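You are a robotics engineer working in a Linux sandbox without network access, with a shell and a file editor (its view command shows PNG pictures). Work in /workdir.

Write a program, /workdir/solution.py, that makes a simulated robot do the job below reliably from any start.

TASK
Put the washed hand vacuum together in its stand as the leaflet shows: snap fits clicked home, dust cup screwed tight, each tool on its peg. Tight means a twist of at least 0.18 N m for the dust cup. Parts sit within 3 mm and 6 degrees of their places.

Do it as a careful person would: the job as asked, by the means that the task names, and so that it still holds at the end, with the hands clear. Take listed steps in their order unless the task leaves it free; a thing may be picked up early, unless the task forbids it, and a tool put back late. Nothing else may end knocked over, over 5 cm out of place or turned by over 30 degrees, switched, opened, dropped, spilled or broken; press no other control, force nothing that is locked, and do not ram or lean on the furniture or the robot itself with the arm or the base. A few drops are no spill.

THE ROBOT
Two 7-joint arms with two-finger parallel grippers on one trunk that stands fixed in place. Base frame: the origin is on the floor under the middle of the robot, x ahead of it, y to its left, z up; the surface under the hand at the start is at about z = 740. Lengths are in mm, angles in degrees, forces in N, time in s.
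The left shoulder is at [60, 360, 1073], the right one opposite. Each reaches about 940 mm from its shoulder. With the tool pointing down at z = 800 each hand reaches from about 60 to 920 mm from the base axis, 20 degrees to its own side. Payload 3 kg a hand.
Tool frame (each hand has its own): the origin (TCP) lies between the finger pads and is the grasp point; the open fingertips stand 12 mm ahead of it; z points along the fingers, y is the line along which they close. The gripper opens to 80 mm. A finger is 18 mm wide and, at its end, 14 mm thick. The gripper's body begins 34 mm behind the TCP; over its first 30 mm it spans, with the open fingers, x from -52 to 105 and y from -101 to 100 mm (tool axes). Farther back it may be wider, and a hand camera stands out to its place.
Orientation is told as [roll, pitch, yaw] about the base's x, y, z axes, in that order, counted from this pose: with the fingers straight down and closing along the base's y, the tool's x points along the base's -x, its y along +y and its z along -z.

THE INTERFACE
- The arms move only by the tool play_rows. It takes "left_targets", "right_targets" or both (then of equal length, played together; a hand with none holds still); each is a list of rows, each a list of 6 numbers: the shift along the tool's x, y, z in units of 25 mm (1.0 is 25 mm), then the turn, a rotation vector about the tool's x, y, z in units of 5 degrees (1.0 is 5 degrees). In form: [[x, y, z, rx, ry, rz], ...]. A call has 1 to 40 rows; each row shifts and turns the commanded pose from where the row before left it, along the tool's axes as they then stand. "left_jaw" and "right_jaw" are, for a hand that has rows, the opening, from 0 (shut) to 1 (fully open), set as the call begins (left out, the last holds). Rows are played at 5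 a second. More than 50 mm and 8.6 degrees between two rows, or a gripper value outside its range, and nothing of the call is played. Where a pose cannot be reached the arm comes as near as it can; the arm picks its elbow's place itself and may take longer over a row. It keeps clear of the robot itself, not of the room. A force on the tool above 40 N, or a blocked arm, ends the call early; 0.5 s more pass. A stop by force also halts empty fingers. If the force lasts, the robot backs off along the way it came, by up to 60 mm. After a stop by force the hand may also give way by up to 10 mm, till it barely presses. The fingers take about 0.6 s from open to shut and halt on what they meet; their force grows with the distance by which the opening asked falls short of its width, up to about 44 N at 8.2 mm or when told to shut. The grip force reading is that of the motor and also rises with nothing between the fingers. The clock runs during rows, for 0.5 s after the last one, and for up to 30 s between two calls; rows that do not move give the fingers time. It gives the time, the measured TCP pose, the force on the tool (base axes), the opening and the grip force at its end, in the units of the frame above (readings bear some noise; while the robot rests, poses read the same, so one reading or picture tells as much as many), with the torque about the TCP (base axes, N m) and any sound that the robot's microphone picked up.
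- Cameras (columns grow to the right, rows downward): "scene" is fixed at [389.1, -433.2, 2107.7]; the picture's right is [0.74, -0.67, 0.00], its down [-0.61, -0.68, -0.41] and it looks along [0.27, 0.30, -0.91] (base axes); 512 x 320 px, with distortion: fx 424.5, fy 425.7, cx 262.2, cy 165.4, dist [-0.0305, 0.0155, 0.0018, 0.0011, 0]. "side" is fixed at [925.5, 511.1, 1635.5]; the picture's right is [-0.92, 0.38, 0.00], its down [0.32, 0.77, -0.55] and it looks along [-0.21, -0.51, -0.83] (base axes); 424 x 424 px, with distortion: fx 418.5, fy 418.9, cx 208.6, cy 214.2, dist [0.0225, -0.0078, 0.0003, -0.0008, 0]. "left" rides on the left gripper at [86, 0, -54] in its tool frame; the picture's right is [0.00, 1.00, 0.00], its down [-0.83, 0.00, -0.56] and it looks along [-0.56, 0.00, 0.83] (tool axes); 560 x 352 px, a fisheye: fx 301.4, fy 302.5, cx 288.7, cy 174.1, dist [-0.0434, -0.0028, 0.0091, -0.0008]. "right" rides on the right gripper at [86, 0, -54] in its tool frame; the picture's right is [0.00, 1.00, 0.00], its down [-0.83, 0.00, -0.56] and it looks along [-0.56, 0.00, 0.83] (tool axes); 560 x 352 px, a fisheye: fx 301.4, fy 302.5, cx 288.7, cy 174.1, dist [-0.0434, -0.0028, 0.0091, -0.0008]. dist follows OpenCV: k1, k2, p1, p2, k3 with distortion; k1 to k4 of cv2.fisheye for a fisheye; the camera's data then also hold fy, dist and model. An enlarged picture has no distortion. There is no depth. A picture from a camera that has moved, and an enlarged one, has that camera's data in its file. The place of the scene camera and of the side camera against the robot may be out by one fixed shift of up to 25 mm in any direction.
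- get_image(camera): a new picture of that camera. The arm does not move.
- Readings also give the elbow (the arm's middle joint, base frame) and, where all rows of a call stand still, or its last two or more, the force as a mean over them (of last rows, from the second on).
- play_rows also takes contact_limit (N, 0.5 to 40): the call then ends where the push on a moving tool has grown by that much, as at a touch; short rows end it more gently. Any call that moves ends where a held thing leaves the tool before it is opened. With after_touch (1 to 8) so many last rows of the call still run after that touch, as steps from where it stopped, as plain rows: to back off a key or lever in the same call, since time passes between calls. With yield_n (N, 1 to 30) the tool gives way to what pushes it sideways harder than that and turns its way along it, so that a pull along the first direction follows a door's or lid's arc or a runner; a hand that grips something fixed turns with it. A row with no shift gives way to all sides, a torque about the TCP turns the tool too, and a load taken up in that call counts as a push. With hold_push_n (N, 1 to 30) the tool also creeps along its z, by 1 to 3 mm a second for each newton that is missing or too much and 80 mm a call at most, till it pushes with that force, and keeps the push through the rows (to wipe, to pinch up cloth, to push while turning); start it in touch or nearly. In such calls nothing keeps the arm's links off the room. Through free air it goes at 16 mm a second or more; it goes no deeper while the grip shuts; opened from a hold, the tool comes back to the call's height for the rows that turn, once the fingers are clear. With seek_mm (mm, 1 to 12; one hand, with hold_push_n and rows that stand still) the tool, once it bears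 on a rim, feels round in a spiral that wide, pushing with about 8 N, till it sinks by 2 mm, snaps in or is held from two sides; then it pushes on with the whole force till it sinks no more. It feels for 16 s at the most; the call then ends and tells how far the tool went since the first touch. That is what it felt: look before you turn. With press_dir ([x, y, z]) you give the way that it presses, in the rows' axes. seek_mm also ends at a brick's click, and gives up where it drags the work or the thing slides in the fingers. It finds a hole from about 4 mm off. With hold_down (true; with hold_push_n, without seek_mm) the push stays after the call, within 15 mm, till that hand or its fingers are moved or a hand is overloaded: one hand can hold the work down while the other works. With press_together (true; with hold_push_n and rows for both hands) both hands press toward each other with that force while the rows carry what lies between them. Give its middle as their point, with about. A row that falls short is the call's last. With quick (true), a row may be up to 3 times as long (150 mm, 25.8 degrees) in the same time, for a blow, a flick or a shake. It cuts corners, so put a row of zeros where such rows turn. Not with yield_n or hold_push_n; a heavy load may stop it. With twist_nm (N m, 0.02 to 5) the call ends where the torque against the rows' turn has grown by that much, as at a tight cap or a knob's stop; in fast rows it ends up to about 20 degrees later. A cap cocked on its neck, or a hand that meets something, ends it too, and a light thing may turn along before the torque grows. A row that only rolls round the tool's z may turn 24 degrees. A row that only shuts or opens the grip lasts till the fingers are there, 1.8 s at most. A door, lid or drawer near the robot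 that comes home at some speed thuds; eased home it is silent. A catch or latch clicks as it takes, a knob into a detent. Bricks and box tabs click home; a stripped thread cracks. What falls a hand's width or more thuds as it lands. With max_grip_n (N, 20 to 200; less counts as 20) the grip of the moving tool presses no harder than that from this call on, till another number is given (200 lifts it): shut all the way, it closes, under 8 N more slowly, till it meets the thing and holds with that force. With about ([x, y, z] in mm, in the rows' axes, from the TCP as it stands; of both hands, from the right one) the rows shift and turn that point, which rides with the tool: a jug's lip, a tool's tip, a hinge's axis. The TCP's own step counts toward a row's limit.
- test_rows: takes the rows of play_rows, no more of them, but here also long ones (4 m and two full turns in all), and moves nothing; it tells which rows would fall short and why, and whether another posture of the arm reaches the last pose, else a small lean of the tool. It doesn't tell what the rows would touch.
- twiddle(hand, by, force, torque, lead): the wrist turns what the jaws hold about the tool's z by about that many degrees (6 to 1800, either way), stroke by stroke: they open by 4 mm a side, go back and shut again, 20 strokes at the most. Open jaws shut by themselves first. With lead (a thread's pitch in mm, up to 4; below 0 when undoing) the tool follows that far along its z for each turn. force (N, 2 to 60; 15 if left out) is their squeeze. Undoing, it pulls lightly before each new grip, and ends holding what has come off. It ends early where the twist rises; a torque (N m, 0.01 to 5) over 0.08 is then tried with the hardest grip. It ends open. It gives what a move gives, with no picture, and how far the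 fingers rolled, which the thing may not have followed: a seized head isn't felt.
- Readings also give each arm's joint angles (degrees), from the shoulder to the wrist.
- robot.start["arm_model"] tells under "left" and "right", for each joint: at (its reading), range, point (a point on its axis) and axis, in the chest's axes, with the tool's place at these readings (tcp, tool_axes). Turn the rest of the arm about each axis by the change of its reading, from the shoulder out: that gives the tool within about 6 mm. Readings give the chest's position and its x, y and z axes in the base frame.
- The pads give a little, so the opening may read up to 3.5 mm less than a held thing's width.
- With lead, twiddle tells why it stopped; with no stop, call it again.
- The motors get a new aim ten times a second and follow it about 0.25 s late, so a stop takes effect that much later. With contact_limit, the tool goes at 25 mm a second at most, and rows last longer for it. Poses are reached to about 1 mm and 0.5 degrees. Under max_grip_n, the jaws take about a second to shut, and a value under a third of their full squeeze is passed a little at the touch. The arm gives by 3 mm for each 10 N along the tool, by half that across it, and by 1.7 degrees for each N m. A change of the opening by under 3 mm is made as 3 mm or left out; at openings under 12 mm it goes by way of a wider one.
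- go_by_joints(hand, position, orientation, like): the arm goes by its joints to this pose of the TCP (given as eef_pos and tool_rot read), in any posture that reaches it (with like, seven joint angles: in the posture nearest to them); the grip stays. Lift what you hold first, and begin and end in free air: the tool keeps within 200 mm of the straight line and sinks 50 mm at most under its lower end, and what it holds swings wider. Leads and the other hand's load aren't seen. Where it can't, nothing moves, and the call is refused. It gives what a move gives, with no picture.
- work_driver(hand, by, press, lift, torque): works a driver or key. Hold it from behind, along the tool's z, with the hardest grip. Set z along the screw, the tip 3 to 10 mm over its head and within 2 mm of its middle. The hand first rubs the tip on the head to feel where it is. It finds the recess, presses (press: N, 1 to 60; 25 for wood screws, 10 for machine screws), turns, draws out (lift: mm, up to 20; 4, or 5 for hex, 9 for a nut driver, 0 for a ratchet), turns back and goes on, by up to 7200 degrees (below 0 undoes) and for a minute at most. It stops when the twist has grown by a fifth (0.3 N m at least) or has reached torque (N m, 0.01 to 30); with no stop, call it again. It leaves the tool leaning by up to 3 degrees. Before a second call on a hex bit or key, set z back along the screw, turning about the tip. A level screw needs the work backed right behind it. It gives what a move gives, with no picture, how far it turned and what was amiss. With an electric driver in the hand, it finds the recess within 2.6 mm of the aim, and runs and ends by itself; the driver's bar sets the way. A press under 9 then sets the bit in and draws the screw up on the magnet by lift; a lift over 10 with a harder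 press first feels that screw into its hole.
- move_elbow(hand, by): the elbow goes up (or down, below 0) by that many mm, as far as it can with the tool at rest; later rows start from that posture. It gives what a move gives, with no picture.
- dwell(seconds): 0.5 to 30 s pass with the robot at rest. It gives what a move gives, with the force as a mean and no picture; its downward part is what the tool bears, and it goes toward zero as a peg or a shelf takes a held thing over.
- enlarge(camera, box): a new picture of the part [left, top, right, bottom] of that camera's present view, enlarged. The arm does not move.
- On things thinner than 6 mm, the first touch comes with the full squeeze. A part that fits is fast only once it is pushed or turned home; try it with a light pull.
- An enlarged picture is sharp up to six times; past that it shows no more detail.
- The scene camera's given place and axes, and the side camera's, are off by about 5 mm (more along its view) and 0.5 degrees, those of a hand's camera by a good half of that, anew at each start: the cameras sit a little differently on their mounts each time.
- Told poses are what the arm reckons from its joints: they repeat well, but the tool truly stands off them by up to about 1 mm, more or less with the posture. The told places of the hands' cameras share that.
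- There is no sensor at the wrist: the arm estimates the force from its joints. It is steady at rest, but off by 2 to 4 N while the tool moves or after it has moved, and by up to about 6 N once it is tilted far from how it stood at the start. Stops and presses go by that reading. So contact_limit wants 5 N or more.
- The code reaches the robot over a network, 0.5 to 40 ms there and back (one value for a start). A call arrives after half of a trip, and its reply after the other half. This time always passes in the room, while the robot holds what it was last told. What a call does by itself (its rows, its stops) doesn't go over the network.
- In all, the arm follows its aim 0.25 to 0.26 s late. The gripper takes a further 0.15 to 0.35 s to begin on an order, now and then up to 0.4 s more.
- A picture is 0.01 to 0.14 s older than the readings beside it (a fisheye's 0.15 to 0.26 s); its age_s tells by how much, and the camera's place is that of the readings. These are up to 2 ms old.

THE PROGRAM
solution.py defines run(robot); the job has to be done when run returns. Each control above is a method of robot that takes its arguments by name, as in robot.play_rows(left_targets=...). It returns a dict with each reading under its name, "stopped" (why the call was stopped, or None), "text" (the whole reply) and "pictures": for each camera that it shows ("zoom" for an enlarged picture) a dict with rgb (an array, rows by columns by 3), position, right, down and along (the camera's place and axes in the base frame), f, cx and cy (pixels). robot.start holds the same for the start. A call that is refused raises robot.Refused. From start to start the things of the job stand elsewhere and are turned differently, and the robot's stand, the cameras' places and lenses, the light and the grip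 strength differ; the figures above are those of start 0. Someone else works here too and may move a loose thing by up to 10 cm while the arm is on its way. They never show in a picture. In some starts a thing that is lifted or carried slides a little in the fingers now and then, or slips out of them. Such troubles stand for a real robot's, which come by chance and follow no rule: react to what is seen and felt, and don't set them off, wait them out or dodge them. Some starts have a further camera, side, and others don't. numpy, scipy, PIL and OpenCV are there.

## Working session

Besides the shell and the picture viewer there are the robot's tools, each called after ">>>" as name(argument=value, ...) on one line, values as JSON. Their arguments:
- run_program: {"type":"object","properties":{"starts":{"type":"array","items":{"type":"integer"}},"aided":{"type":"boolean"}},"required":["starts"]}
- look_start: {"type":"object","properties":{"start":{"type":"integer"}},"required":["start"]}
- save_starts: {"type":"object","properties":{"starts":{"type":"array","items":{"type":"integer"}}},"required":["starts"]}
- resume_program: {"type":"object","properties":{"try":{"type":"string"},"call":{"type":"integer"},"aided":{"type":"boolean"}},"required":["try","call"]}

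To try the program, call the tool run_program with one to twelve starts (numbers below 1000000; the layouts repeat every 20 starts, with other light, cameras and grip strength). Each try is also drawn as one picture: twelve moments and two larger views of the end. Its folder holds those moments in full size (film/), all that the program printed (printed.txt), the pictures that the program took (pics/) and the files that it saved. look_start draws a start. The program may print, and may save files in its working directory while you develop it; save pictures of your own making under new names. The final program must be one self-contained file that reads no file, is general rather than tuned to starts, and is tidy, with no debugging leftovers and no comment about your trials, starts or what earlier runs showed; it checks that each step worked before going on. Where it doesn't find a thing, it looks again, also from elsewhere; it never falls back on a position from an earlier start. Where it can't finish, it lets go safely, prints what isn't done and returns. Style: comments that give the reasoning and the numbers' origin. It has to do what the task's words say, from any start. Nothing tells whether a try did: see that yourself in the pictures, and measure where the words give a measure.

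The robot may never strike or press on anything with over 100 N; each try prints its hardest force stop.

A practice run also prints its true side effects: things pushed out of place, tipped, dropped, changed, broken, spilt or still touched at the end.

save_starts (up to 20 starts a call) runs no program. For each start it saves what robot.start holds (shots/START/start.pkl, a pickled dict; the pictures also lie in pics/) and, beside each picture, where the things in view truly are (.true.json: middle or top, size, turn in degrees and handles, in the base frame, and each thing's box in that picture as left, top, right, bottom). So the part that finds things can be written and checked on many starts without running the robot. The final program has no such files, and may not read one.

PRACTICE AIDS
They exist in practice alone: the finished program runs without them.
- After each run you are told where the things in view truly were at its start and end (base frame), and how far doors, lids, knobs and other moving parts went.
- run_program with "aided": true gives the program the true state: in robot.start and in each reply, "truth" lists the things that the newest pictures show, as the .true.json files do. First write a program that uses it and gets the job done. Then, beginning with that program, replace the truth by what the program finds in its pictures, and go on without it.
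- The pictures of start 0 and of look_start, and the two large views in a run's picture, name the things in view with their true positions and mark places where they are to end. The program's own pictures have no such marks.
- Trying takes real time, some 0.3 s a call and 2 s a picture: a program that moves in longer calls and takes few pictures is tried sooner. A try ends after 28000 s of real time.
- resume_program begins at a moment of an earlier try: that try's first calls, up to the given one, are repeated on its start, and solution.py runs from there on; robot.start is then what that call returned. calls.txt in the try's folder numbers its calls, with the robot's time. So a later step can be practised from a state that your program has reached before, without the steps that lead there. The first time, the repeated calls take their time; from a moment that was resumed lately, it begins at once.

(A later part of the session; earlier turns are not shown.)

```bash
cd /workdir && cat src/30_* src/35_*
```

```text
# ======================================================================================
# Pictures, and fitting shapes to their edges
# ======================================================================================

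SIGHT = 410.0       # farther off, a pixel of a plain view covers well over a millimetre, and the view is slanted
# The share of its edges that a thing must show in an enlarged view. Most parts show 0.55 to 0.9, and chance
# edges give up to 0.35. The soft parts have few and strong edges; the stand has many faint ones.
SEEN = defaultdict(lambda: 0.45, ring=0.55, foam=0.55, stand=0.3)


class Thing:
    def __init__(self, name, T, squeeze=0):
        self.name, self.shape, self.T = name, oval(name, squeeze) if squeeze else SHAPES[name], T

    @property
    def centre(self):
        return apply(self.T, self.shape.middle)

    @property
    def axis(self):
        return self.T[:3, 2]

    @property
    def skin(self):
        return apply(self.T, self.shape.skin)

    @property
    def foot(self):
        return apply(self.T, self.shape.edge_at)[:, 2].min()

    def distance(self, points):
        return self.shape.distance(apply(inverse(self.T), points))

    def end_for_end(self):
        """The thing resting the other way round, with its body in about the same place."""
        if abs(self.axis[2]) > 0.99:
            return Thing(self.name, self.T @ about(turn(X, 180), self.shape.middle))
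        return Thing(self.name, about(turn(Z, 180), apply(self.T, self.shape.belly)) @ self.T)


class Mount:
    """What is learnt about a hand camera."""

    def __init__(self):
        self.T = np.eye(4)      # how far it truly sits off its told place
        self.whites = []        # how the table has looked in its pictures


class View:
    """A picture from a hand camera, with the pose and the opening of that hand."""

    def __init__(self, picture, mount, tool, opening):
        self.picture, self.mount, self.tool, self.opening = picture, mount, tool, opening
        u, _, v = np.linalg.svd(np.c_[picture["right"], picture["down"], picture["along"]])
        self.told = pose(u @ v, picture["position"])
        self.rgb = np.asarray(picture["rgb"])
        self.kept = {}

    @property
    def T(self):
        return self.told @ self.mount.T

    @property
    def eye(self):
        return self.T[:3, 3]

    def pixels(self, points):
        p = self.picture
        x, y, z = np.moveaxis(apply(inverse(self.T).astype(points.dtype), points), -1, 0)
        if p.get("model") == "fisheye":
            r = np.hypot(x, y) + 1e-6
            theta = np.minimum(np.arctan2(r, z), 1.4)
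            k, t2 = [float(v) for v in p["dist"]], theta * theta
            s = theta * (1 + t2 * (k[0] + t2 * (k[1] + t2 * (k[2] + t2 * k[3])))) / r
        else:
            s = 1 / np.maximum(z, 1e-3)
        return np.stack([p["f"] * x * s + p["cx"], p.get("fy", p["f"]) * y * s + p["cy"]], -1)

    def within(self, uv, border=3):
        rows, cols = self.rgb.shape[:2]
        u, v = uv[..., 0], uv[..., 1]
        return (u > border) & (u < cols - 1 - border) & (v > border) & (v < rows - 1 - border)

    def behind_hand(self, points):
        """Which points the hand's own fingers and body hide, with 1.5 mm to spare."""
        back = inverse(self.tool)
        eye = apply(back, self.eye)
        ray = apply(back, points) - eye
        ray[np.abs(ray) < 1e-6] = 1e-6
        hidden = np.zeros(len(points), bool)
        for low, high in np.concatenate([finger_boxes(self.opening), BODY_BOXES[:1]]):
            a, b = (low - 1.5 - eye) / ray, (high + 1.5 - eye) / ray
            enter, leave = np.minimum(a, b).max(1), np.maximum(a, b).min(1)
            hidden |= (enter < leave) & (enter < 1) & (leave > 0)
        return hidden

    def shows(self, points, others=()):
        seen = self.within(self.pixels(points)) & ~self.behind_hand(points)
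        for other in others:
            back = inverse(other.T)
            seen[seen] = ~other.shape.blocks(apply(back, points[seen]), apply(back, self.eye))
        return seen

    def tones(self, uv, blur):
        """The picture at these places, on a scale that lifts the dark tones, so that black parts keep their edges."""
        if blur not in self.kept:
            self.kept[blur] = cv2.GaussianBlur(1e4 * np.log(self.rgb.astype(np.float32) + 40), (0, 0), blur).astype(np.uint16)
        return cv2.remap(self.kept[blur], uv.astype(np.float32), None, cv2.INTER_LINEAR,
                         borderMode=cv2.BORDER_REPLICATE) / np.float32(100)

    def paints(self):
        """For each paint, how well (0 to 100) each pixel matches it."""
        if "paints" not in self.kept:
            red, green, blue = np.moveaxis(np.log(cv2.GaussianBlur(self.rgb.astype(np.float32), (0, 0), 1) + 10), 2, 0)
            cues = np.dstack([(red + green + blue) / 3, red - green, blue - green])
            if self.picture.get("model") == "fisheye":      # an enlarged view may show no table; it goes by the plain ones
                spots = np.dstack(np.meshgrid(*(np.arange(*span, 15.0) for span in WORK_AREA), TABLE_Z)).reshape(-1, 3)
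                u, v = self.pixels(spots[self.shows(spots)]).astype(int).T
                # The table is what isn't wood-coloured, and of that the brighter part.
                table = cues[v, u][cues[v, u, 1] - cues[v, u, 2] < 0.35]
                self.mount.whites.append(np.median(table[table[:, 0] >= np.percentile(table[:, 0], 40)], 0))
                cues -= self.mount.whites[-1]
            else:
                cues -= np.median(self.mount.whites, 0)
            misses = (np.sum(((cues - np.float32(look)) / np.float32([light, hue, hue])) ** 2, 2)
                      for *look, light, hue in PAINTS.values())
            self.kept["paints"] = np.array([np.round(100 * np.exp(-miss / 4)).astype(np.int8) for miss in misses])
        return self.kept["paints"]

    def edges_near(self, points, tangents, reach):
        """Looks across each model edge, `reach` mm to either side.

        Gives the direction in space in which it looked, and for 31 places along it the offset in mm
        and the strength (0 to 1) of the picture edge there.
        """
        uv = self.pixels(points)
        slopes = np.stack([self.pixels(points + 0.1 * e) - uv for e in np.eye(3)], 1) / 0.1
        along = unit(np.einsum("nk,nkj->nj", tangents, slopes))
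        across = along[:, ::-1] * (1, -1)
        direction = np.einsum("nkj,nj->nk", slopes, across)
        scale = np.maximum(np.linalg.norm(direction, axis=1), 1e-3)         # pixels per mm
        step = max(0.5, reach * np.median(scale) / 15)
        blur = 1.0 if step < 1.4 else 2.0 if step < 2.8 else 4.0
        places = np.arange(-17, 18) * step
        line = uv[:, None] + places[:, None] * across[:, None]
        profile = sum(self.tones(line + aside * along[:, None], blur) for aside in (-2, 0, 2)) / 3
        contrast = np.sqrt(np.mean((profile[:, 2:] - profile[:, :-2]) ** 2, 2)) / (2 * step) * 2.5 * math.hypot(blur, 1)
        left, middle, right = contrast[:, :-2], contrast[:, 1:-1], contrast[:, 2:]
        peak = (middle > left) & (middle >= right)
        fine = 0.5 * (left - right) / np.minimum(left + right - 2 * middle, -1e-6)
        offset = (places[2:-2] + np.clip(fine, -0.5, 0.5) * step) / scale[:, None]
        # A step of 8 on this scale is 8 % in brightness: plain to see, and well above the grain.
        return unit(direction), offset, np.where(peak, middle ** 2 / (middle ** 2 + 8.0 ** 2), 0)


def visible_edges(thing, view, others=()):
    index = thing.shape.edges_seen_from(apply(inverse(thing.T), view.eye))
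    others = [o for o in others if o is not thing]
    return index[view.shows(apply(thing.T, thing.shape.edge_at[index]), others)]


def fit(things, views, slack, others=(), reaches=(3.0, 1.5, 0.8), mounts=(), axes=np.eye(3)):
    """Moves the things till their edges lie on those of the pictures.

    slack gives for each thing how far its pose may be out (mm along the three axes, then degrees
    about them). The places of the cameras in `mounts` are fitted too. Returns for each thing the
    share of its visible edge points that found an edge within half of the last reach.
    """
    spread = np.concatenate([np.asarray(s, float) * (1, 1, 1, *[math.radians(1)] * 3) for s in slack]
                            + [MOUNT_SLACK] * len(mounts))
    moved = np.zeros(len(spread))
    found = [0.0] * len(things)
    for reach in reaches:
        blocks = []
        for (k, thing), view in itertools.product(enumerate(things), views):
            if np.linalg.norm(thing.centre - view.eye) > SIGHT + thing.shape.bound:
                continue
            index = visible_edges(thing, view, [*things, *others])
            if len(index) < 10:
                continue
            points = apply(thing.T, thing.shape.edge_at[index])
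            direction, offset, strength = view.edges_near(points, thing.shape.tangent[index] @ thing.T[:3, :3].T, reach)
            slope = np.zeros((len(index), len(spread) // 6, 6))
            slope[:, k] = np.c_[direction @ axes, np.cross(points - thing.centre, direction) @ axes]
            if view.mount in mounts:
                own = view.T[:3, :3]
                slope[:, len(things) + mounts.index(view.mount)] = -np.c_[
                    direction @ own, np.cross(points - view.eye, direction) @ own]
            blocks.append((slope.reshape(len(index), -1) * spread, offset, strength, np.full(len(index), k)))
        if not blocks:
            break
        slope, offset, strength, owner = (np.concatenate(column) for column in zip(*blocks))
        step = np.zeros(len(spread))        # in units of the slack, so that the prior is the identity
        for width in reach * np.array([0.6, 0.5, 0.4, 0.33, 0.27, 0.27]):
            miss = offset - (slope @ step)[:, None]
            vote = strength * np.exp(-0.5 * (miss / width) ** 2)
            share = vote / (vote.sum(1, keepdims=True) + 0.1)
            # Neighbouring points err together, so each counts as a measurement good to 1 mm only.
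            weight = share.sum(1)
            step = np.linalg.solve(slope.T @ (slope * weight[:, None]) + np.eye(len(step)),
                                   slope.T @ np.sum(share * offset, 1) - moved)
        moved += step
        miss = offset - (slope @ step)[:, None]
        hit = np.max(strength * np.exp(-0.5 * (2 * miss / reach) ** 2), 1)
        changes = (step * spread).reshape(-1, 6)
        for k, thing in enumerate(things):
            thing.T = about(nudge((changes[k].reshape(2, 3) @ axes.T).ravel()), thing.centre) @ thing.T
            found[k] = hit[owner == k].mean() if np.any(owner == k) else 0.0
        for mount, change in zip(mounts, changes[len(things):]):
            mount.T = mount.T @ nudge(change)
    return found


def refit(thing, views, slack, others=(), axes=np.eye(3)):
    """Fits one thing with a narrow, a middling and a wide search, and keeps what the pictures bear out best.

    A wide search could lock onto a neighbouring edge although the thing is just where it was thought.
    So the farther a result lies beyond the slack, the more edges it has to show.
    """
    others, trials = [o for o in others if o is not thing], []
    for scale, reaches in ((1, (1.5, 0.8, 0.8)), (2, (3, 1.5, 0.8, 0.8)), (5, (9, 5, 2.5, 1.3, 0.8))):
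        trial = copy.copy(thing)
        share, = fit([trial], views, [scale * np.array(slack)], others, reaches, axes=axes)
        move = np.r_[(trial.centre - thing.centre) @ axes, np.degrees(rotvec(trial.T[:3, :3] @ thing.T[:3, :3].T)) @ axes]
        trials.append((share - 0.006 * np.linalg.norm(move / np.maximum(slack, 0.2)), share, trial.T))
    _, share, thing.T = max(trials, key=lambda trial: trial[0])
    return share
# ======================================================================================
# Finding things anywhere on the table
# ======================================================================================

class Plan:
    """A view redrawn as if its camera looked straight down.

    In such a picture, moving a thing over the table shifts each of its points in proportion, so a
    whole grid of places can be tried at once. Its layers hold the evidence (below zero: against) for
    edges in 8 directions and for each paint; where the view shows nothing they are zero.
    """
    HALF = 420      # mm round the spot under the camera; farther out the view is too slanted

    def __init__(self, view, step):
        self.view, self.eye, self.cell = view, view.eye, step / 3
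        marks = np.arange(-self.HALF, self.HALF, self.cell)
        self.size = len(marks)
        spots = np.dstack(np.broadcast_arrays(self.eye[0] + marks[:, None], self.eye[1] + marks, TABLE_Z)).astype(np.float32)
        uv = view.pixels(spots).astype(np.float32)
        shown = view.shows(spots[::3, ::3].reshape(-1, 3)).reshape(spots[::3, ::3].shape[:2])
        shown = cv2.erode(cv2.resize(shown.astype(np.uint8), uv.shape[:2]), np.ones((5, 5)), borderValue=0)
        dx, dy = np.gradient(view.tones(uv, 1.0 if self.cell < 2 else 2.0), axis=(0, 1))
        xx, xy, yy = ((a * b).mean(2) for a, b in ((dx, dx), (dx, dy), (dy, dy)))
        # Strong edges saturate, and a step counts for less where there are steps all round it.
        level = xx + yy + cv2.GaussianBlur(xx + yy, (0, 0), 3) / 2 + 1.5 ** 2
        self.layers = np.zeros((8 + len(PAINTS), self.size, self.size), np.int8)
        for k, direction in enumerate(np.arange(8) * np.pi / 8):      # of the edge; the step runs across it
            across = (yy - xx) * math.cos(2 * direction) - 2 * xy * math.sin(2 * direction)
            match = np.maximum(across, 0) ** 3 / (xx + yy + 1e-3) ** 2 / level
            self.layers[k] = 150 * cv2.GaussianBlur(cv2.dilate(match, np.ones((3, 3))), (0, 0), 0.8) - 45
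        for k, paint in enumerate(view.paints(), 8):
            self.layers[k] = cv2.remap(paint, uv, None, cv2.INTER_NEAREST) - 55
        self.layers *= shown > 0

    def evidence(self, shape, T, offsets):
        """How well the shape fits at T, moved by each of the offsets in x (rows) and in y (columns)."""
        edges, skin = shape.sketch(apply(inverse(T), self.eye) - shape.middle)
        sight = apply(T, np.concatenate([shape.edge_at[edges], shape.skin[skin]])) - self.eye
        tangent = shape.tangent[edges] @ T[:3, :3].T
        along = tangent[:, :2] - sight[:len(edges), :2] * (tangent[:, 2] / sight[:len(edges), 2])[:, None]
        layer = np.concatenate([np.round(np.arctan2(along[:, 1], along[:, 0]) * 8 / np.pi).astype(int) % 8,
                                8 + shape.skin_paint[skin]])
        zoom = ((TABLE_Z - self.eye[2]) / self.cell / sight[:, 2])[:, None, None]
        index = np.clip((sight[:, :2, None] + offsets) * zoom + self.HALF / self.cell + 0.5, 0, self.size - 1).astype(np.int32)
        rows = (layer[:, None].astype(np.int32) * self.size + index[:, 0]) * self.size
        return self.layers.take(rows[:, :, None] + index[:, 1, None, :]).sum(0, dtype=np.int32) / (100 * len(layer))


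def surface_under(spots, supports):
    """Height of the table, of a tray's floor or of the stand's plate under these spots."""
    height = np.full(spots.shape[:-1], TABLE_Z, float)
    for support in supports:
        inside = support.distance(np.concatenate([spots[..., :2], np.full((*height.shape, 1), TABLE_Z + 3)], -1)) < 0
        height[inside] = TABLE_Z + FLOORS[support.name]
    return height


def all_headings(shape, rests, step):
    """The rests at headings so close that the thing's ends are never out by much more than `step`."""
    poses = []
    for rest in rests:
        upright = abs(rest[2, 2]) > 0.999
        reach = shape.radius if upright else shape.bound
        count = 1 if upright and shape.round else 2 * math.ceil(math.pi * reach / (2.6 * step))
        poses += [turn(Z, 360 * k / count) @ rest for k in range(count)]
    return poses


def in_work_area(spots):
    low, high = np.transpose(WORK_AREA)
    return np.all((spots[..., :2] > low) & (spots[..., :2] < high), -1)


def candidates(name, poses, plans, count, supports=(), possible=in_work_area):
    """The likeliest places of a thing, from trying each of the poses on a grid over the table."""
    shape, step = SHAPES[name], 3 * plans[0].cell
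    offsets = step * (np.arange(18) - 8.5)
    found = []
    for x, y in itertools.product(*(np.arange(low + 9 * step, high + 9 * step, 18 * step) for low, high in IN_REACH)):
        middle = np.array([x, y, TABLE_Z + 30.0])
        near = [p for p in plans if np.hypot(*(middle - p.eye)[:2]) < Plan.HALF - 80
                and p.view.within(p.view.pixels(middle), -30)]
        spots = np.dstack(np.broadcast_arrays(x + offsets[:, None], y + offsets))
        floor = surface_under(spots, supports)
        allowed = possible(np.dstack([spots, floor]))
        levels = [(z, allowed & (floor == z)) for z in np.unique(floor[allowed])]
        if name == "ring":
            levels += [(z + BOSS_SEAT, there) for z, there in levels]
        for (z, there), T in itertools.product(levels if near else (), poses):
            score = sum(p.evidence(shape, shift(x, y, z) @ T, offsets) for p in near) / math.sqrt(len(near)) - 9 * ~there
            best = np.unravel_index(np.argmax(score), score.shape)
            found.append((score[best], Thing(name, shift(*spots[best], z) @ T)))
    kept = []
    for _, thing in sorted(found, key=lambda item: -item[0]):
        if all(np.linalg.norm(thing.centre - k.centre) > 4 * step or apart(thing.T, k.T)[1] > 50 for k in kept):
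            kept.append(thing)
        if len(kept) == count:
            break
    return kept


def best_views(thing, views, count=4):
    """The nearest views that show the thing."""
    showing = [v for v in views if v.shows(thing.skin[:40]).mean() > (0.6 if thing.name in PARTS else 0.2)
               and np.linalg.norm(v.eye - thing.centre) < SIGHT + thing.shape.bound]
    return sorted(showing, key=lambda v: np.linalg.norm(v.eye - thing.centre))[:count]


def colour_match(thing, views, others):
    matches = [np.zeros(1)]
    for view in views:
        index = thing.shape.skin_seen_from(apply(inverse(thing.T), view.eye))[:80]
        index = index[view.shows(apply(thing.T, thing.shape.skin[index]), [o for o in others if o is not thing])]
        u, v = np.round(view.pixels(apply(thing.T, thing.shape.skin[index]))).astype(int).T
        matches.append(view.paints()[thing.shape.skin_paint[index], v, u] / 100)
    return np.concatenate(matches).mean()


def plausible(thing, view, others):
    """A factor (0 to 1) on the share of edges that a close view bears out.

    The parts are alike in outline but not in colour: the right one matches by 0.2 even in the hand's
    shadow, a wrong one by about half of that. And a few edges prove nothing.
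    """
    return min(colour_match(thing, [view], others) / 0.2, 1) * min(len(visible_edges(thing, view, others)) / 80, 1)


def wrong_end(thing, view, others):
    """The filter's two ends differ only in the hole. Tells whether the one in view belies the pose."""
    foot_in_view = apply(inverse(thing.T), view.eye)[2] < thing.shape.middle[2]
    disc = np.array([(r * math.cos(a), r * math.sin(a), 1) for r in range(2, 10) for a in np.arange(48) * np.pi / 24])
    points = apply(thing.T, disc * (1, 1, 0 if foot_in_view else thing.shape.height))
    seen = view.shows(points, others)
    if seen.mean() < 0.5:
        raise Trouble("the filter's end is hidden")
    tones = view.tones(view.pixels(points[None, seen]), 2.0)[0].mean(1)
    # The shut end is evenly shaded to within 0.7 %. The hole upsets that by 3 % even in shadow.
    uneven = np.median(np.abs(tones - disc[seen] @ np.linalg.lstsq(disc[seen], tones, rcond=None)[0]))
    return (uneven > 1.5) != foot_in_view


def resting_slack(thing, mm):
    """What may be unknown about a thing that rests on something: mostly its place and its heading."""
    if abs(thing.axis[2]) < 0.99:
        return mm, mm, mm ** 2 / 6 + 0.1, 2, 2, 3 * mm       # it may lie across a rim
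    return mm, mm, 0.2, 0.1, 0.1, 0.01 if thing.shape.round else 120 * mm / max(thing.shape.radius, 20)
```

```bash
cd /workdir && cat src/40_* src/50_* src/60_*
```

```text
# ======================================================================================
# Arm kinematics
# ======================================================================================

class Chain:
    """One arm's joints, from the model in robot.start. Works on many postures at once."""

    def __init__(self, model, chest, outward):
        self.outward = outward
        self.zero = np.array(model["at"], float)
        self.low, self.high = np.array(model["range"], float).T
        self.point = apply(chest, np.array(model["point"], float))
        self.axis = unit(np.array(model["axis"], float) @ chest[:3, :3].T)
        self.tool = chest @ pose(Rotation.from_matrix(np.transpose(model["tool_axes"])).as_matrix(), model["tcp"])
        self.cross = np.array([np.cross(np.eye(3), a) for a in self.axis])

    def forward(self, joints):
        """Tool poses (n, 4, 4), and each joint's point and axis (n, 7, 3)."""
        q = np.radians(joints - self.zero)[..., None, None]
        turns = np.eye(3) + np.sin(q) * self.cross + (1 - np.cos(q)) * (self.cross @ self.cross)
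        R, t = np.broadcast_to(np.eye(3), (len(joints), 3, 3)), np.zeros((len(joints), 3))
        points, axes = [], []
        for j in range(7):
            points.append(R @ self.point[j] + t)
            axes.append(R @ self.axis[j])
            R = R @ turns[:, j]
            t = points[-1] - R @ self.point[j]
        T = np.tile(np.eye(4), (len(joints), 1, 1))
        T[:, :3, :3], T[:, :3, 3] = R @ self.tool[:3, :3], R @ self.tool[:3, 3] + t
        return T, np.stack(points, 1), np.stack(axes, 1)

    def link_balls(self, joints):
        """Balls (n, 9, 4) round the arm from the wrist to the upper arm, with 10 mm to spare."""
        T, points, axes = self.forward(joints)
        wrist, elbow = points[:, 5], points[:, 3]
        back, plate = unit(elbow - wrist), -self.outward * axes[:, 5]       # the forearm bulges to one side
        balls = [(wrist, 60), ((wrist + T[:, :3, 3] - 207 * T[:, :3, 2]) / 2, 55), (wrist + 82 * plate, 50),
                 (wrist + 82 * plate + 70 * back, 45), (wrist + 65 * plate + 145 * back, 50),
                 (wrist + 25 * plate + 220 * back, 60), (wrist + 300 * back, 70), (elbow, 75),
                 ((elbow + points[:, 1]) / 2, 80)]
        return np.stack([np.c_[centre, np.full(len(centre), radius + 10)] for centre, radius in balls], 1)

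    def solve(self, goals, seeds, rounds=40, margin=4.0):
        """Damped least squares from the seeds, `margin` degrees inside the joints' ranges.

        Gives the postures, and which of them reach their goals.
        """
        q = np.array(np.broadcast_to(seeds, (len(goals), 7)), float)
        low, high = self.low + margin, self.high - margin
        live = np.arange(len(q))
        for _ in range(rounds):
            T, points, axes = self.forward(q[live])
            # 200 mm count as much as one radian: the hand's length from the wrist.
            error = np.c_[(goals[live, :3, 3] - T[:, :3, 3]) / 200,
                          rotvec(goals[live, :3, :3] @ T[:, :3, :3].transpose(0, 2, 1))]
            size = np.linalg.norm(error, axis=1)
            go = size > 0.002
            live, error, size = live[go], error[go], size[go]
            if not len(live):
                break
            J = np.concatenate([np.cross(axes[go], T[go, None, :3, 3] - points[go]) / 200, axes[go]], 2)
            for _ in range(2):      # a joint that the step would take out of its range drops out
                damping = (0.001 + 0.05 * size ** 2)[:, None, None] * np.eye(6)
                step = np.degrees(J @ np.linalg.solve(J.transpose(0, 2, 1) @ J + damping, error[..., None]))[..., 0]
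                J = J * ~(((q[live] <= low) & (step < 0)) | ((q[live] >= high) & (step > 0)))[..., None]
            step *= np.minimum(1, 25 / np.maximum(np.abs(step).max(1, keepdims=True), 1e-9))
            q[live] = np.clip(q[live] + step, low, high)
        reached = np.ones(len(q), bool)
        reached[live] = False
        return q, reached


# ======================================================================================
# Driving the arms
# ======================================================================================

TOUCH = 8       # N: a guarded move ends here, clear of the force reading's 4 N of drift


class Link:
    """The line to the robot. It keeps the latest readings and all that the microphone has heard."""

    def __init__(self, robot):
        self.robot, self.readings, self.sounds = robot, robot.start, []

    def call(self, control, **arguments):
        try:
            reply = getattr(self.robot, control)(**{key: value for key, value in arguments.items() if value is not None})
        except self.robot.Refused as refusal:
            raise Trouble(f"{control} was refused: {refusal}") from None
        if "left_eef_pos" in reply:
            self.readings = reply
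        for line in reply["text"].splitlines():
            if line.startswith("heard:"):
                self.sounds += line[6:].replace(",", " ").split()
        return reply


class Arm:
    STILL = [0.0] * 6

    def __init__(self, link, side):
        start = link.robot.start
        self.link, self.side, self.outward = link, side, 1 if side == "left" else -1
        self.chain = Chain(start["arm_model"][side], pose(np.transpose(start["chest axes"]), start["chest position"]),
                           self.outward)
        self.aim = self.T       # the pose last commanded
        self.mount = Mount()
        self.first_view = View(start["pictures"][side], self.mount, self.T, self.opening)
        self.held, self.grip, self.held_width = None, None, None      # the part's name, its pose in the tool, its width

    def reading(self, name):
        return np.array(self.link.readings[f"{self.side}_{name}"], float)

    @property
    def T(self):
        return pose(Rotation.from_euler("xyz", self.reading("tool_rot"), degrees=True).as_matrix(),
                    self.reading("eef_pos")) @ DOWN

    @property
    def joints(self):
        return self.reading("joint angles")

    @property
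    def force(self):
        return self.reading("wrist_force")

    @property
    def opening(self):
        return float(self.reading("gripper_width"))

    @property
    def load(self):
        # The foam goes oval between the pads. Taken for round, it would seem farther off than it is.
        squeeze = np.clip(round(2 * SHAPES["foam"].radius - 0.4 - self.opening), 0, 6) if self.held == "foam" else 0
        return Thing(self.held, self.T @ self.grip, squeeze)

    def balls(self):
        """The hand and what it holds, in the tool frame."""
        balls = hand_balls(round(self.opening))
        if self.held:
            balls = np.concatenate([balls, np.c_[apply(self.grip, SHAPES[self.held].skin[:200]), np.full(200, 3)]])
        return balls

    def play(self, rows, opening=None, **options):
        """Plays rows; gives the reason if they were stopped."""
        if opening is not None:
            options[self.side + "_jaw"] = float(np.clip(opening / 80, 0, 1))
        for k in range(0, len(rows), 40):
            stopped = self.link.call("play_rows", **{self.side + "_targets": rows[k:k + 40]}, **options)["stopped"]
            if stopped:
                return stopped
        return None

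    def jaws(self, opening, **options):
        self.play([self.STILL] * 4, opening, **options)

    def line(self, goal, pace=20.0, turn_pace=6.0, **limits):
        """Moves the aim straight to the goal, `pace` mm a row, and lets the arm settle.

        The joints move in steps that leave the tool some 0.3 mm to either side of its aim. Correcting
        by the readings would only add a second such error, so the rows count from the aim.
        """
        start = self.aim
        mm, degrees = apart(start, goal)
        count = max(1, math.ceil(mm / pace), math.ceil(degrees / turn_pace))
        marks = [between(start, goal, k / count) for k in range(count + 1)]
        steps = [inverse(a) @ b for a, b in zip(marks, marks[1:])]
        rows = [np.r_[T[:3, 3] / 25, np.degrees(rotvec(T[:3, :3])) / 5].tolist() for T in steps]
        stopped = self.play(rows + [self.STILL] * 3, **limits)
        self.aim = goal
        if stopped:     # the aim then lies on the line, as far along as the tool got
            way, got = (np.r_[T[:3, 3] - start[:3, 3], 50 * rotvec(start[:3, :3].T @ T[:3, :3])] for T in (goal, self.T))
            self.aim = between(start, goal, way @ got / (way @ way)) if way @ way > 1 else self.T
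        return stopped

    def step(self, *by, **options):
        return self.line(shift(*by) @ self.aim, **options)

    def must_go_on(self, stopped):
        """Whether a move is to be taken up again after this stop. Soft parts seem to leave the tool when they don't."""
        if stopped and "left the tool" not in stopped:
            raise Trouble(f"the {self.side} arm was {stopped}")
        if self.held and self.opening < self.held_width - 4:
            name, self.held = self.held, None
            raise Trouble(f"the {name} slipped out of the fingers")
        return bool(stopped)

    def reach(self, goal, **options):
        """Goes to the goal in a straight line through free air."""
        for _ in range(4):
            if max(apart(self.aim, goal)) > 0.05 and self.must_go_on(self.line(goal, **options)):
                continue
            if max(apart(self.T, goal)) < 1.3:
                return
            self.aim = self.T       # more than the joints' steps explain: the robot's aim isn't the one reckoned here
        if max(apart(self.T, goal)) > 4:
            raise Trouble(f"the {self.side} arm falls short of its goal")

    def hop(self, goal, posture):
        """Goes to the goal by the joints, ending in about that posture."""
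        R = (goal @ DOWN)[:3, :3]
        yaw = math.atan2(R[1, 0], R[0, 0])
        rest = turn(Z, -math.degrees(yaw))[:3, :3] @ R      # taken apart this way, a level tool is no special case
        angles = np.degrees([math.atan2(-rest[1, 2], rest[1, 1]), math.atan2(-rest[2, 0], rest[0, 0]), yaw])
        for _ in range(3):
            try:
                stopped = self.link.call("go_by_joints", hand=self.side, position=goal[:3, 3].tolist(),
                                         orientation=angles.tolist(), like=posture.tolist())["stopped"]
            except Trouble:     # refused: over a short hop the straight line is nearly the same way
                return self.reach(goal, contact_limit=2 * TOUCH)
            self.aim = self.T if stopped else goal
            if not self.must_go_on(stopped):
                return

    def look(self, points=None):
        """A picture from this hand's camera: all of it, or enlarged round the given points."""
        if points is None:
            picture = self.link.call("get_image", camera=self.side)["pictures"][self.side]
        else:
            # The camera rides with the tool, so the first picture tells where in the frame a point is.
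            uv = self.first_view.pixels(apply(self.first_view.tool @ inverse(self.T), points))
            size = np.array(self.first_view.rgb.shape[1::-1])
            low, high = np.clip(uv.min(0), 0, size), np.clip(uv.max(0), 0, size)
            half = np.clip((high - low).max() / 2 + 15, 45, size[1] // 2 - 1)
            middle = np.clip((low + high) / 2, half, size - half)
            box = [int(v) for v in (*(middle - half), *(middle + half))]
            picture = self.link.call("enlarge", camera=self.side, box=box)["pictures"]["zoom"]
        return View(picture, self.mount, self.T, self.opening)


# ======================================================================================
# The map of the table
# ======================================================================================

class Bench:
    # A rating is the share of edges found times the match of colours. A thing's true pose rates 0.2 to
    # 0.6. Empty places rate under 0.15, a wrong pose of the right thing up to 0.25, and a white part
    # on the leaflet's lines up to 0.35.
    FOUND, LIKELY, SURE = 0.14, 0.3, 0.42

    def __init__(self):
        self.things = {}        # by name: the stand, the trays, the ring's boss, and each part that isn't in a hand
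        self.seated = []        # the parts that are in their places
        self.suspects = set()   # those of them that a picture has since failed to show there
        self.begun = False      # whether anything has been picked up yet
        self.ratings = {}       # by name: how a part rated when it was found
        self.screwed = 0.0      # degrees that the cup has been turned since it was put on
        self.refuted = []       # things that a close look didn't find where the map had them
        self.used_eyes = []     # where a camera has been to check on something: (the thing's name, the place)
        self.lost = {}          # by name: where a part was when it left the fingers unasked

    def others(self, thing):
        """What may hide a thing."""
        return [t for t in self.things.values() if t.name not in (thing.name, "tray")
                and np.linalg.norm(t.centre - thing.centre) < t.shape.bound + thing.shape.bound + 120]

    def loose(self):
        return [name for name in PARTS if name in self.things and name not in self.seated]

    def missing(self):
        return [name for name in PARTS if name not in self.things]

    def supports(self):
        return [t for t in self.things.values() if t.name in FLOORS]

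    def seat(self, name):
        """Where the part belongs: on its peg, or on the axis of what it goes onto."""
        T = self.things["stand"].T @ shift(PEG_X.get(name, SOCKET_X), 0, PARTS[name].seat)
        if PARTS[name].onto != "stand":
            T[:2, 3] = self.things[PARTS[name].onto].centre[:2]
        return raised(T, -CUP_THREAD * min(self.screwed / 360, 1)) if name == "cup" else T

    def due(self):
        """The part whose turn it is."""
        return next((name for name in PARTS if name not in self.seated), None)

    def clearance(self, balls, skip=()):
        """For each set of balls (n, m, 4), the least room between it and anything on the map."""
        points, radius = balls[..., :3].reshape(-1, 3), balls[..., 3].ravel()
        gap = points[:, 2] - TABLE_Z
        low, high = points.min(0) - radius.max() - 20, points.max(0) + radius.max() + 20
        for name, thing in self.things.items():
            centre, bound = thing.centre, thing.shape.bound
            if name not in skip and np.all((centre + bound > low) & (centre - bound < high)):
                near = np.flatnonzero(points[:, 2] - radius < thing.skin[:, 2].max() + 20)
                near = near[np.linalg.norm(points[near] - centre, axis=1) - radius[near] < bound + 20]
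                gap[near] = np.minimum(gap[near], thing.distance(points[near]))
        return (gap - radius).reshape(balls.shape[:2]).min(1)

    def rate(self, thing, views, reaches=(4, 2.5, 1.5), slack=None):
        """Fits a thing to plain views, and tells how well its edges and its colours are borne out."""
        others = self.others(thing)
        edges, = fit([thing], views, [slack or resting_slack(thing, 3)], others, reaches)
        return edges * colour_match(thing, views, others) * min(1, 0.4 + 0.2 * len(views))

    def credit(self, thing):
        """A find counts for half each time that a close look has failed to see it there, or if it is far from where the part fell."""
        doubts = sum(t.name == thing.name and np.linalg.norm(t.centre - thing.centre) < 12 and angle(t.axis, thing.axis) < 30
                     for t in self.refuted)
        return 0.5 ** (doubts + (not self.likely_at(thing.name, thing.centre)))

    def refute(self, thing):
        """Notes that a close look didn't show a thing where the map has it."""
        if thing.name in self.loose():
            self.refuted.append(self.things.pop(thing.name))
        elif thing.name in self.seated:
            self.suspects.add(thing.name)

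    def picked_up(self, name):
        """Takes a part off the map, with all that was learnt about where it isn't: it may end up anywhere now."""
        del self.things[name]
        self.refuted = [thing for thing in self.refuted if thing.name != name]
        self.lost.pop(name, None)
        self.begun = True

    def likely_at(self, name, spots):
        """Which of the spots are near where the part fell or, if it never did, in the work area."""
        if name in self.lost:
            return np.linalg.norm((spots - self.lost[name])[..., :2], axis=-1) < 250
        return in_work_area(spots)

    def find_supports(self, views):
        """Puts the stand, the two trays and the leaflet on the map; tells whether the stand was found."""
        plans, found = [Plan(view, 12) for view in views], {}

        def search(name, keys, poses, **options):
            rated = [(self.rate(t, best_views(t, views, 6), (12, 7, 4, 2.5), (8, 8, 0.01, 0.01, 0.01, 4)), t)
                     for t in candidates(name, poses, plans, 2 + 2 * len(keys), **options)]
            for rating, thing in sorted(rated, key=lambda item: -item[0]):
                if keys and rating > self.FOUND and all(np.linalg.norm(thing.centre - t.centre) > 150 for t in found.values()):
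                    found[keys.pop(0)] = thing

        search("stand", ["stand"], all_headings(SHAPES["stand"], [np.eye(4)], 12))
        if "stand" not in found:
            return False
        search("tray", ["first tray", "second tray"], all_headings(SHAPES["tray"], [np.eye(4)], 12))
        # The leaflet faces the robot from behind the stand.
        middle = found["stand"].centre
        search("leaflet", ["leaflet"], [turn(Z, degrees) @ LEAFLET_LEAN for degrees in range(-120, -59, 5)],
               possible=lambda spots: (np.abs(spots[..., 0] - middle[0] - 175) < 70) & (np.abs(spots[..., 1] - middle[1]) < 160))
        # Close looks have placed the stand better than these views can, unless it has moved since.
        if self.seated and max(apart(found["stand"].T, self.things["stand"].T)) < 4:
            del found["stand"]
        self.things.update(found)
        for name in PARTS:      # what is in the stand goes with it
            if name in self.seated and "stand" in found:
                self.things[name].T = self.seat(name)
        return True

    def before_leaflet(self, spots):
        """The leaflet shows pictures of the parts, so nothing under or behind it counts."""
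        if "leaflet" not in self.things:
            return np.ones(spots.shape[:-1], bool)
        across, up, _ = np.moveaxis(apply(inverse(self.things["leaflet"].T), spots), -1, 0)
        return (np.abs(across) > 215) | (up < -4)

    def forget_moved(self, views):
        """Takes off the map the loose parts that the views don't show well where it has them, or that are on the vacuum."""
        for name in self.loose():
            thing, wanted = self.things[name], min(self.LIKELY, 0.8 * self.ratings.get(name, 1))
            if thing.foot > OVERHEAD - 60 or self.rate(thing, best_views(thing, views)) < wanted:
                del self.things[name]

    def find_parts(self, names, views):
        """Searches the views for these parts and maps those that it finds. Gives the finds that want a close look."""
        plans, rated, doubtful = [Plan(view, 4) for view in views if names], [], []
        for name in names:
            standing, *fallen = SHAPES[name].rests()[:2 if name in SOFT else None]
            count = 5 + sum(t.name == name for t in self.refuted)
            # Each search is slower and less likely to be wanted than the one before, so it is made only if need be.
            searches = [(True, [standing]), (True, fallen)]
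            if name in self.lost:
                searches += [(True, SHAPES[name].slants()), (False, [standing]), (False, fallen)]
            for near, some in searches:
                if not any(rating * self.credit(thing) > self.LIKELY and thing.name == name for rating, thing in rated):
                    finds = candidates(name, all_headings(SHAPES[name], some, 4), plans, count, self.supports(),
                                       lambda spots: self.before_leaflet(spots) & (self.likely_at(name, spots) == near))
                    rated += [(self.rate(t, best_views(t, views)), t) for t in finds]
        # The best ratings go first, and no two things can be in the same place.
        for rating, thing in sorted(rated, key=lambda item: -item[0] * self.credit(item[1])):
            taken = [t for t in self.things.values() if t.name in PARTS]
            if rating > self.FOUND and thing.name not in self.things and not any(
                    t.distance(thing.skin).min() < -3 or np.linalg.norm(t.centre - thing.centre) < 15 for t in taken):
                self.things[thing.name], self.ratings[thing.name] = thing, rating
                if rating * self.credit(thing) < self.SURE:
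                    doubtful.append(thing.name)
        ring = self.things.get("ring")
        if "ring" in names and ring and ring.foot > surface_under(ring.centre, self.supports()) + BOSS_SEAT / 2:
            self.things["boss"] = Thing("boss", raised(ring.T, -BOSS_SEAT))
        return doubtful

    def calibrate(self, views, reaches):
        """Finds how the hand cameras truly sit, from things whose sizes and heights are known.

        That takes the full trays: with fewer things in view, the result would only get worse.
        """
        if self.begun:
            return
        things = [t for t in self.things.values() if t.name != "boss" and t.axis[2] > 0.999]
        slack = [(3, 3, 0.01, 0.01, 0.01, 0.01 if t.shape.round else 2) for t in things]
        fit(things, views, slack, reaches=reaches, mounts=list(dict.fromkeys(view.mount for view in views)))

    def settle(self):
        """Pictures tell the height of a lying part to a few mm only; what it rests on tells it better."""
        for thing in (self.things[name] for name in self.loose()):
            if abs(thing.axis[2]) < 0.99:
                points = apply(thing.T, thing.shape.edge_at)
                gap = min((points[:, 2] - surface_under(points, self.supports())).min(),
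                          *(np.min(t.distance(points)) for t in self.supports()))
                if abs(gap) < 3:
                    thing.T = raised(thing.T, -gap)
                thing.T = raised(thing.T, max(surface_under(points, self.supports()).min() - thing.foot, 0))

    def free_spots(self, name, radius):
        """Places where a part can be left for a while: on the trays, and on the table before the stand."""
        stand = self.things["stand"].T
        before = -stand[:3, 1] * np.sign(stand[0, 1])
        spots = [stand[:3, 3] + np.clip(95 + radius, 125, APRON) * before + along * stand[:3, 0] for along in (0, -70, 70, 130)]
        spots += [apply(t.T, np.array([x, y, 0.0])) for t in self.supports() if t.name == "tray"
                  for x in (-60, 0, 60) for y in (-85, -30, 30, 85)]
        spots = np.array([(*spot[:2], surface_under(spot, self.supports())) for spot in spots])
        room = np.array([min(t.distance(spot + (0, 0, 14)) for t in self.things.values() if t.name not in (name, "tray"))
                         for spot in spots])
        # Room for a finger beside the part; the roomiest of the near places first.
        order = np.argsort(np.linalg.norm(spots - stand[:3, 3], axis=1) - 3 * np.minimum(room, 70))
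        return [spots[k] for k in order if room[k] > radius + 22]
```

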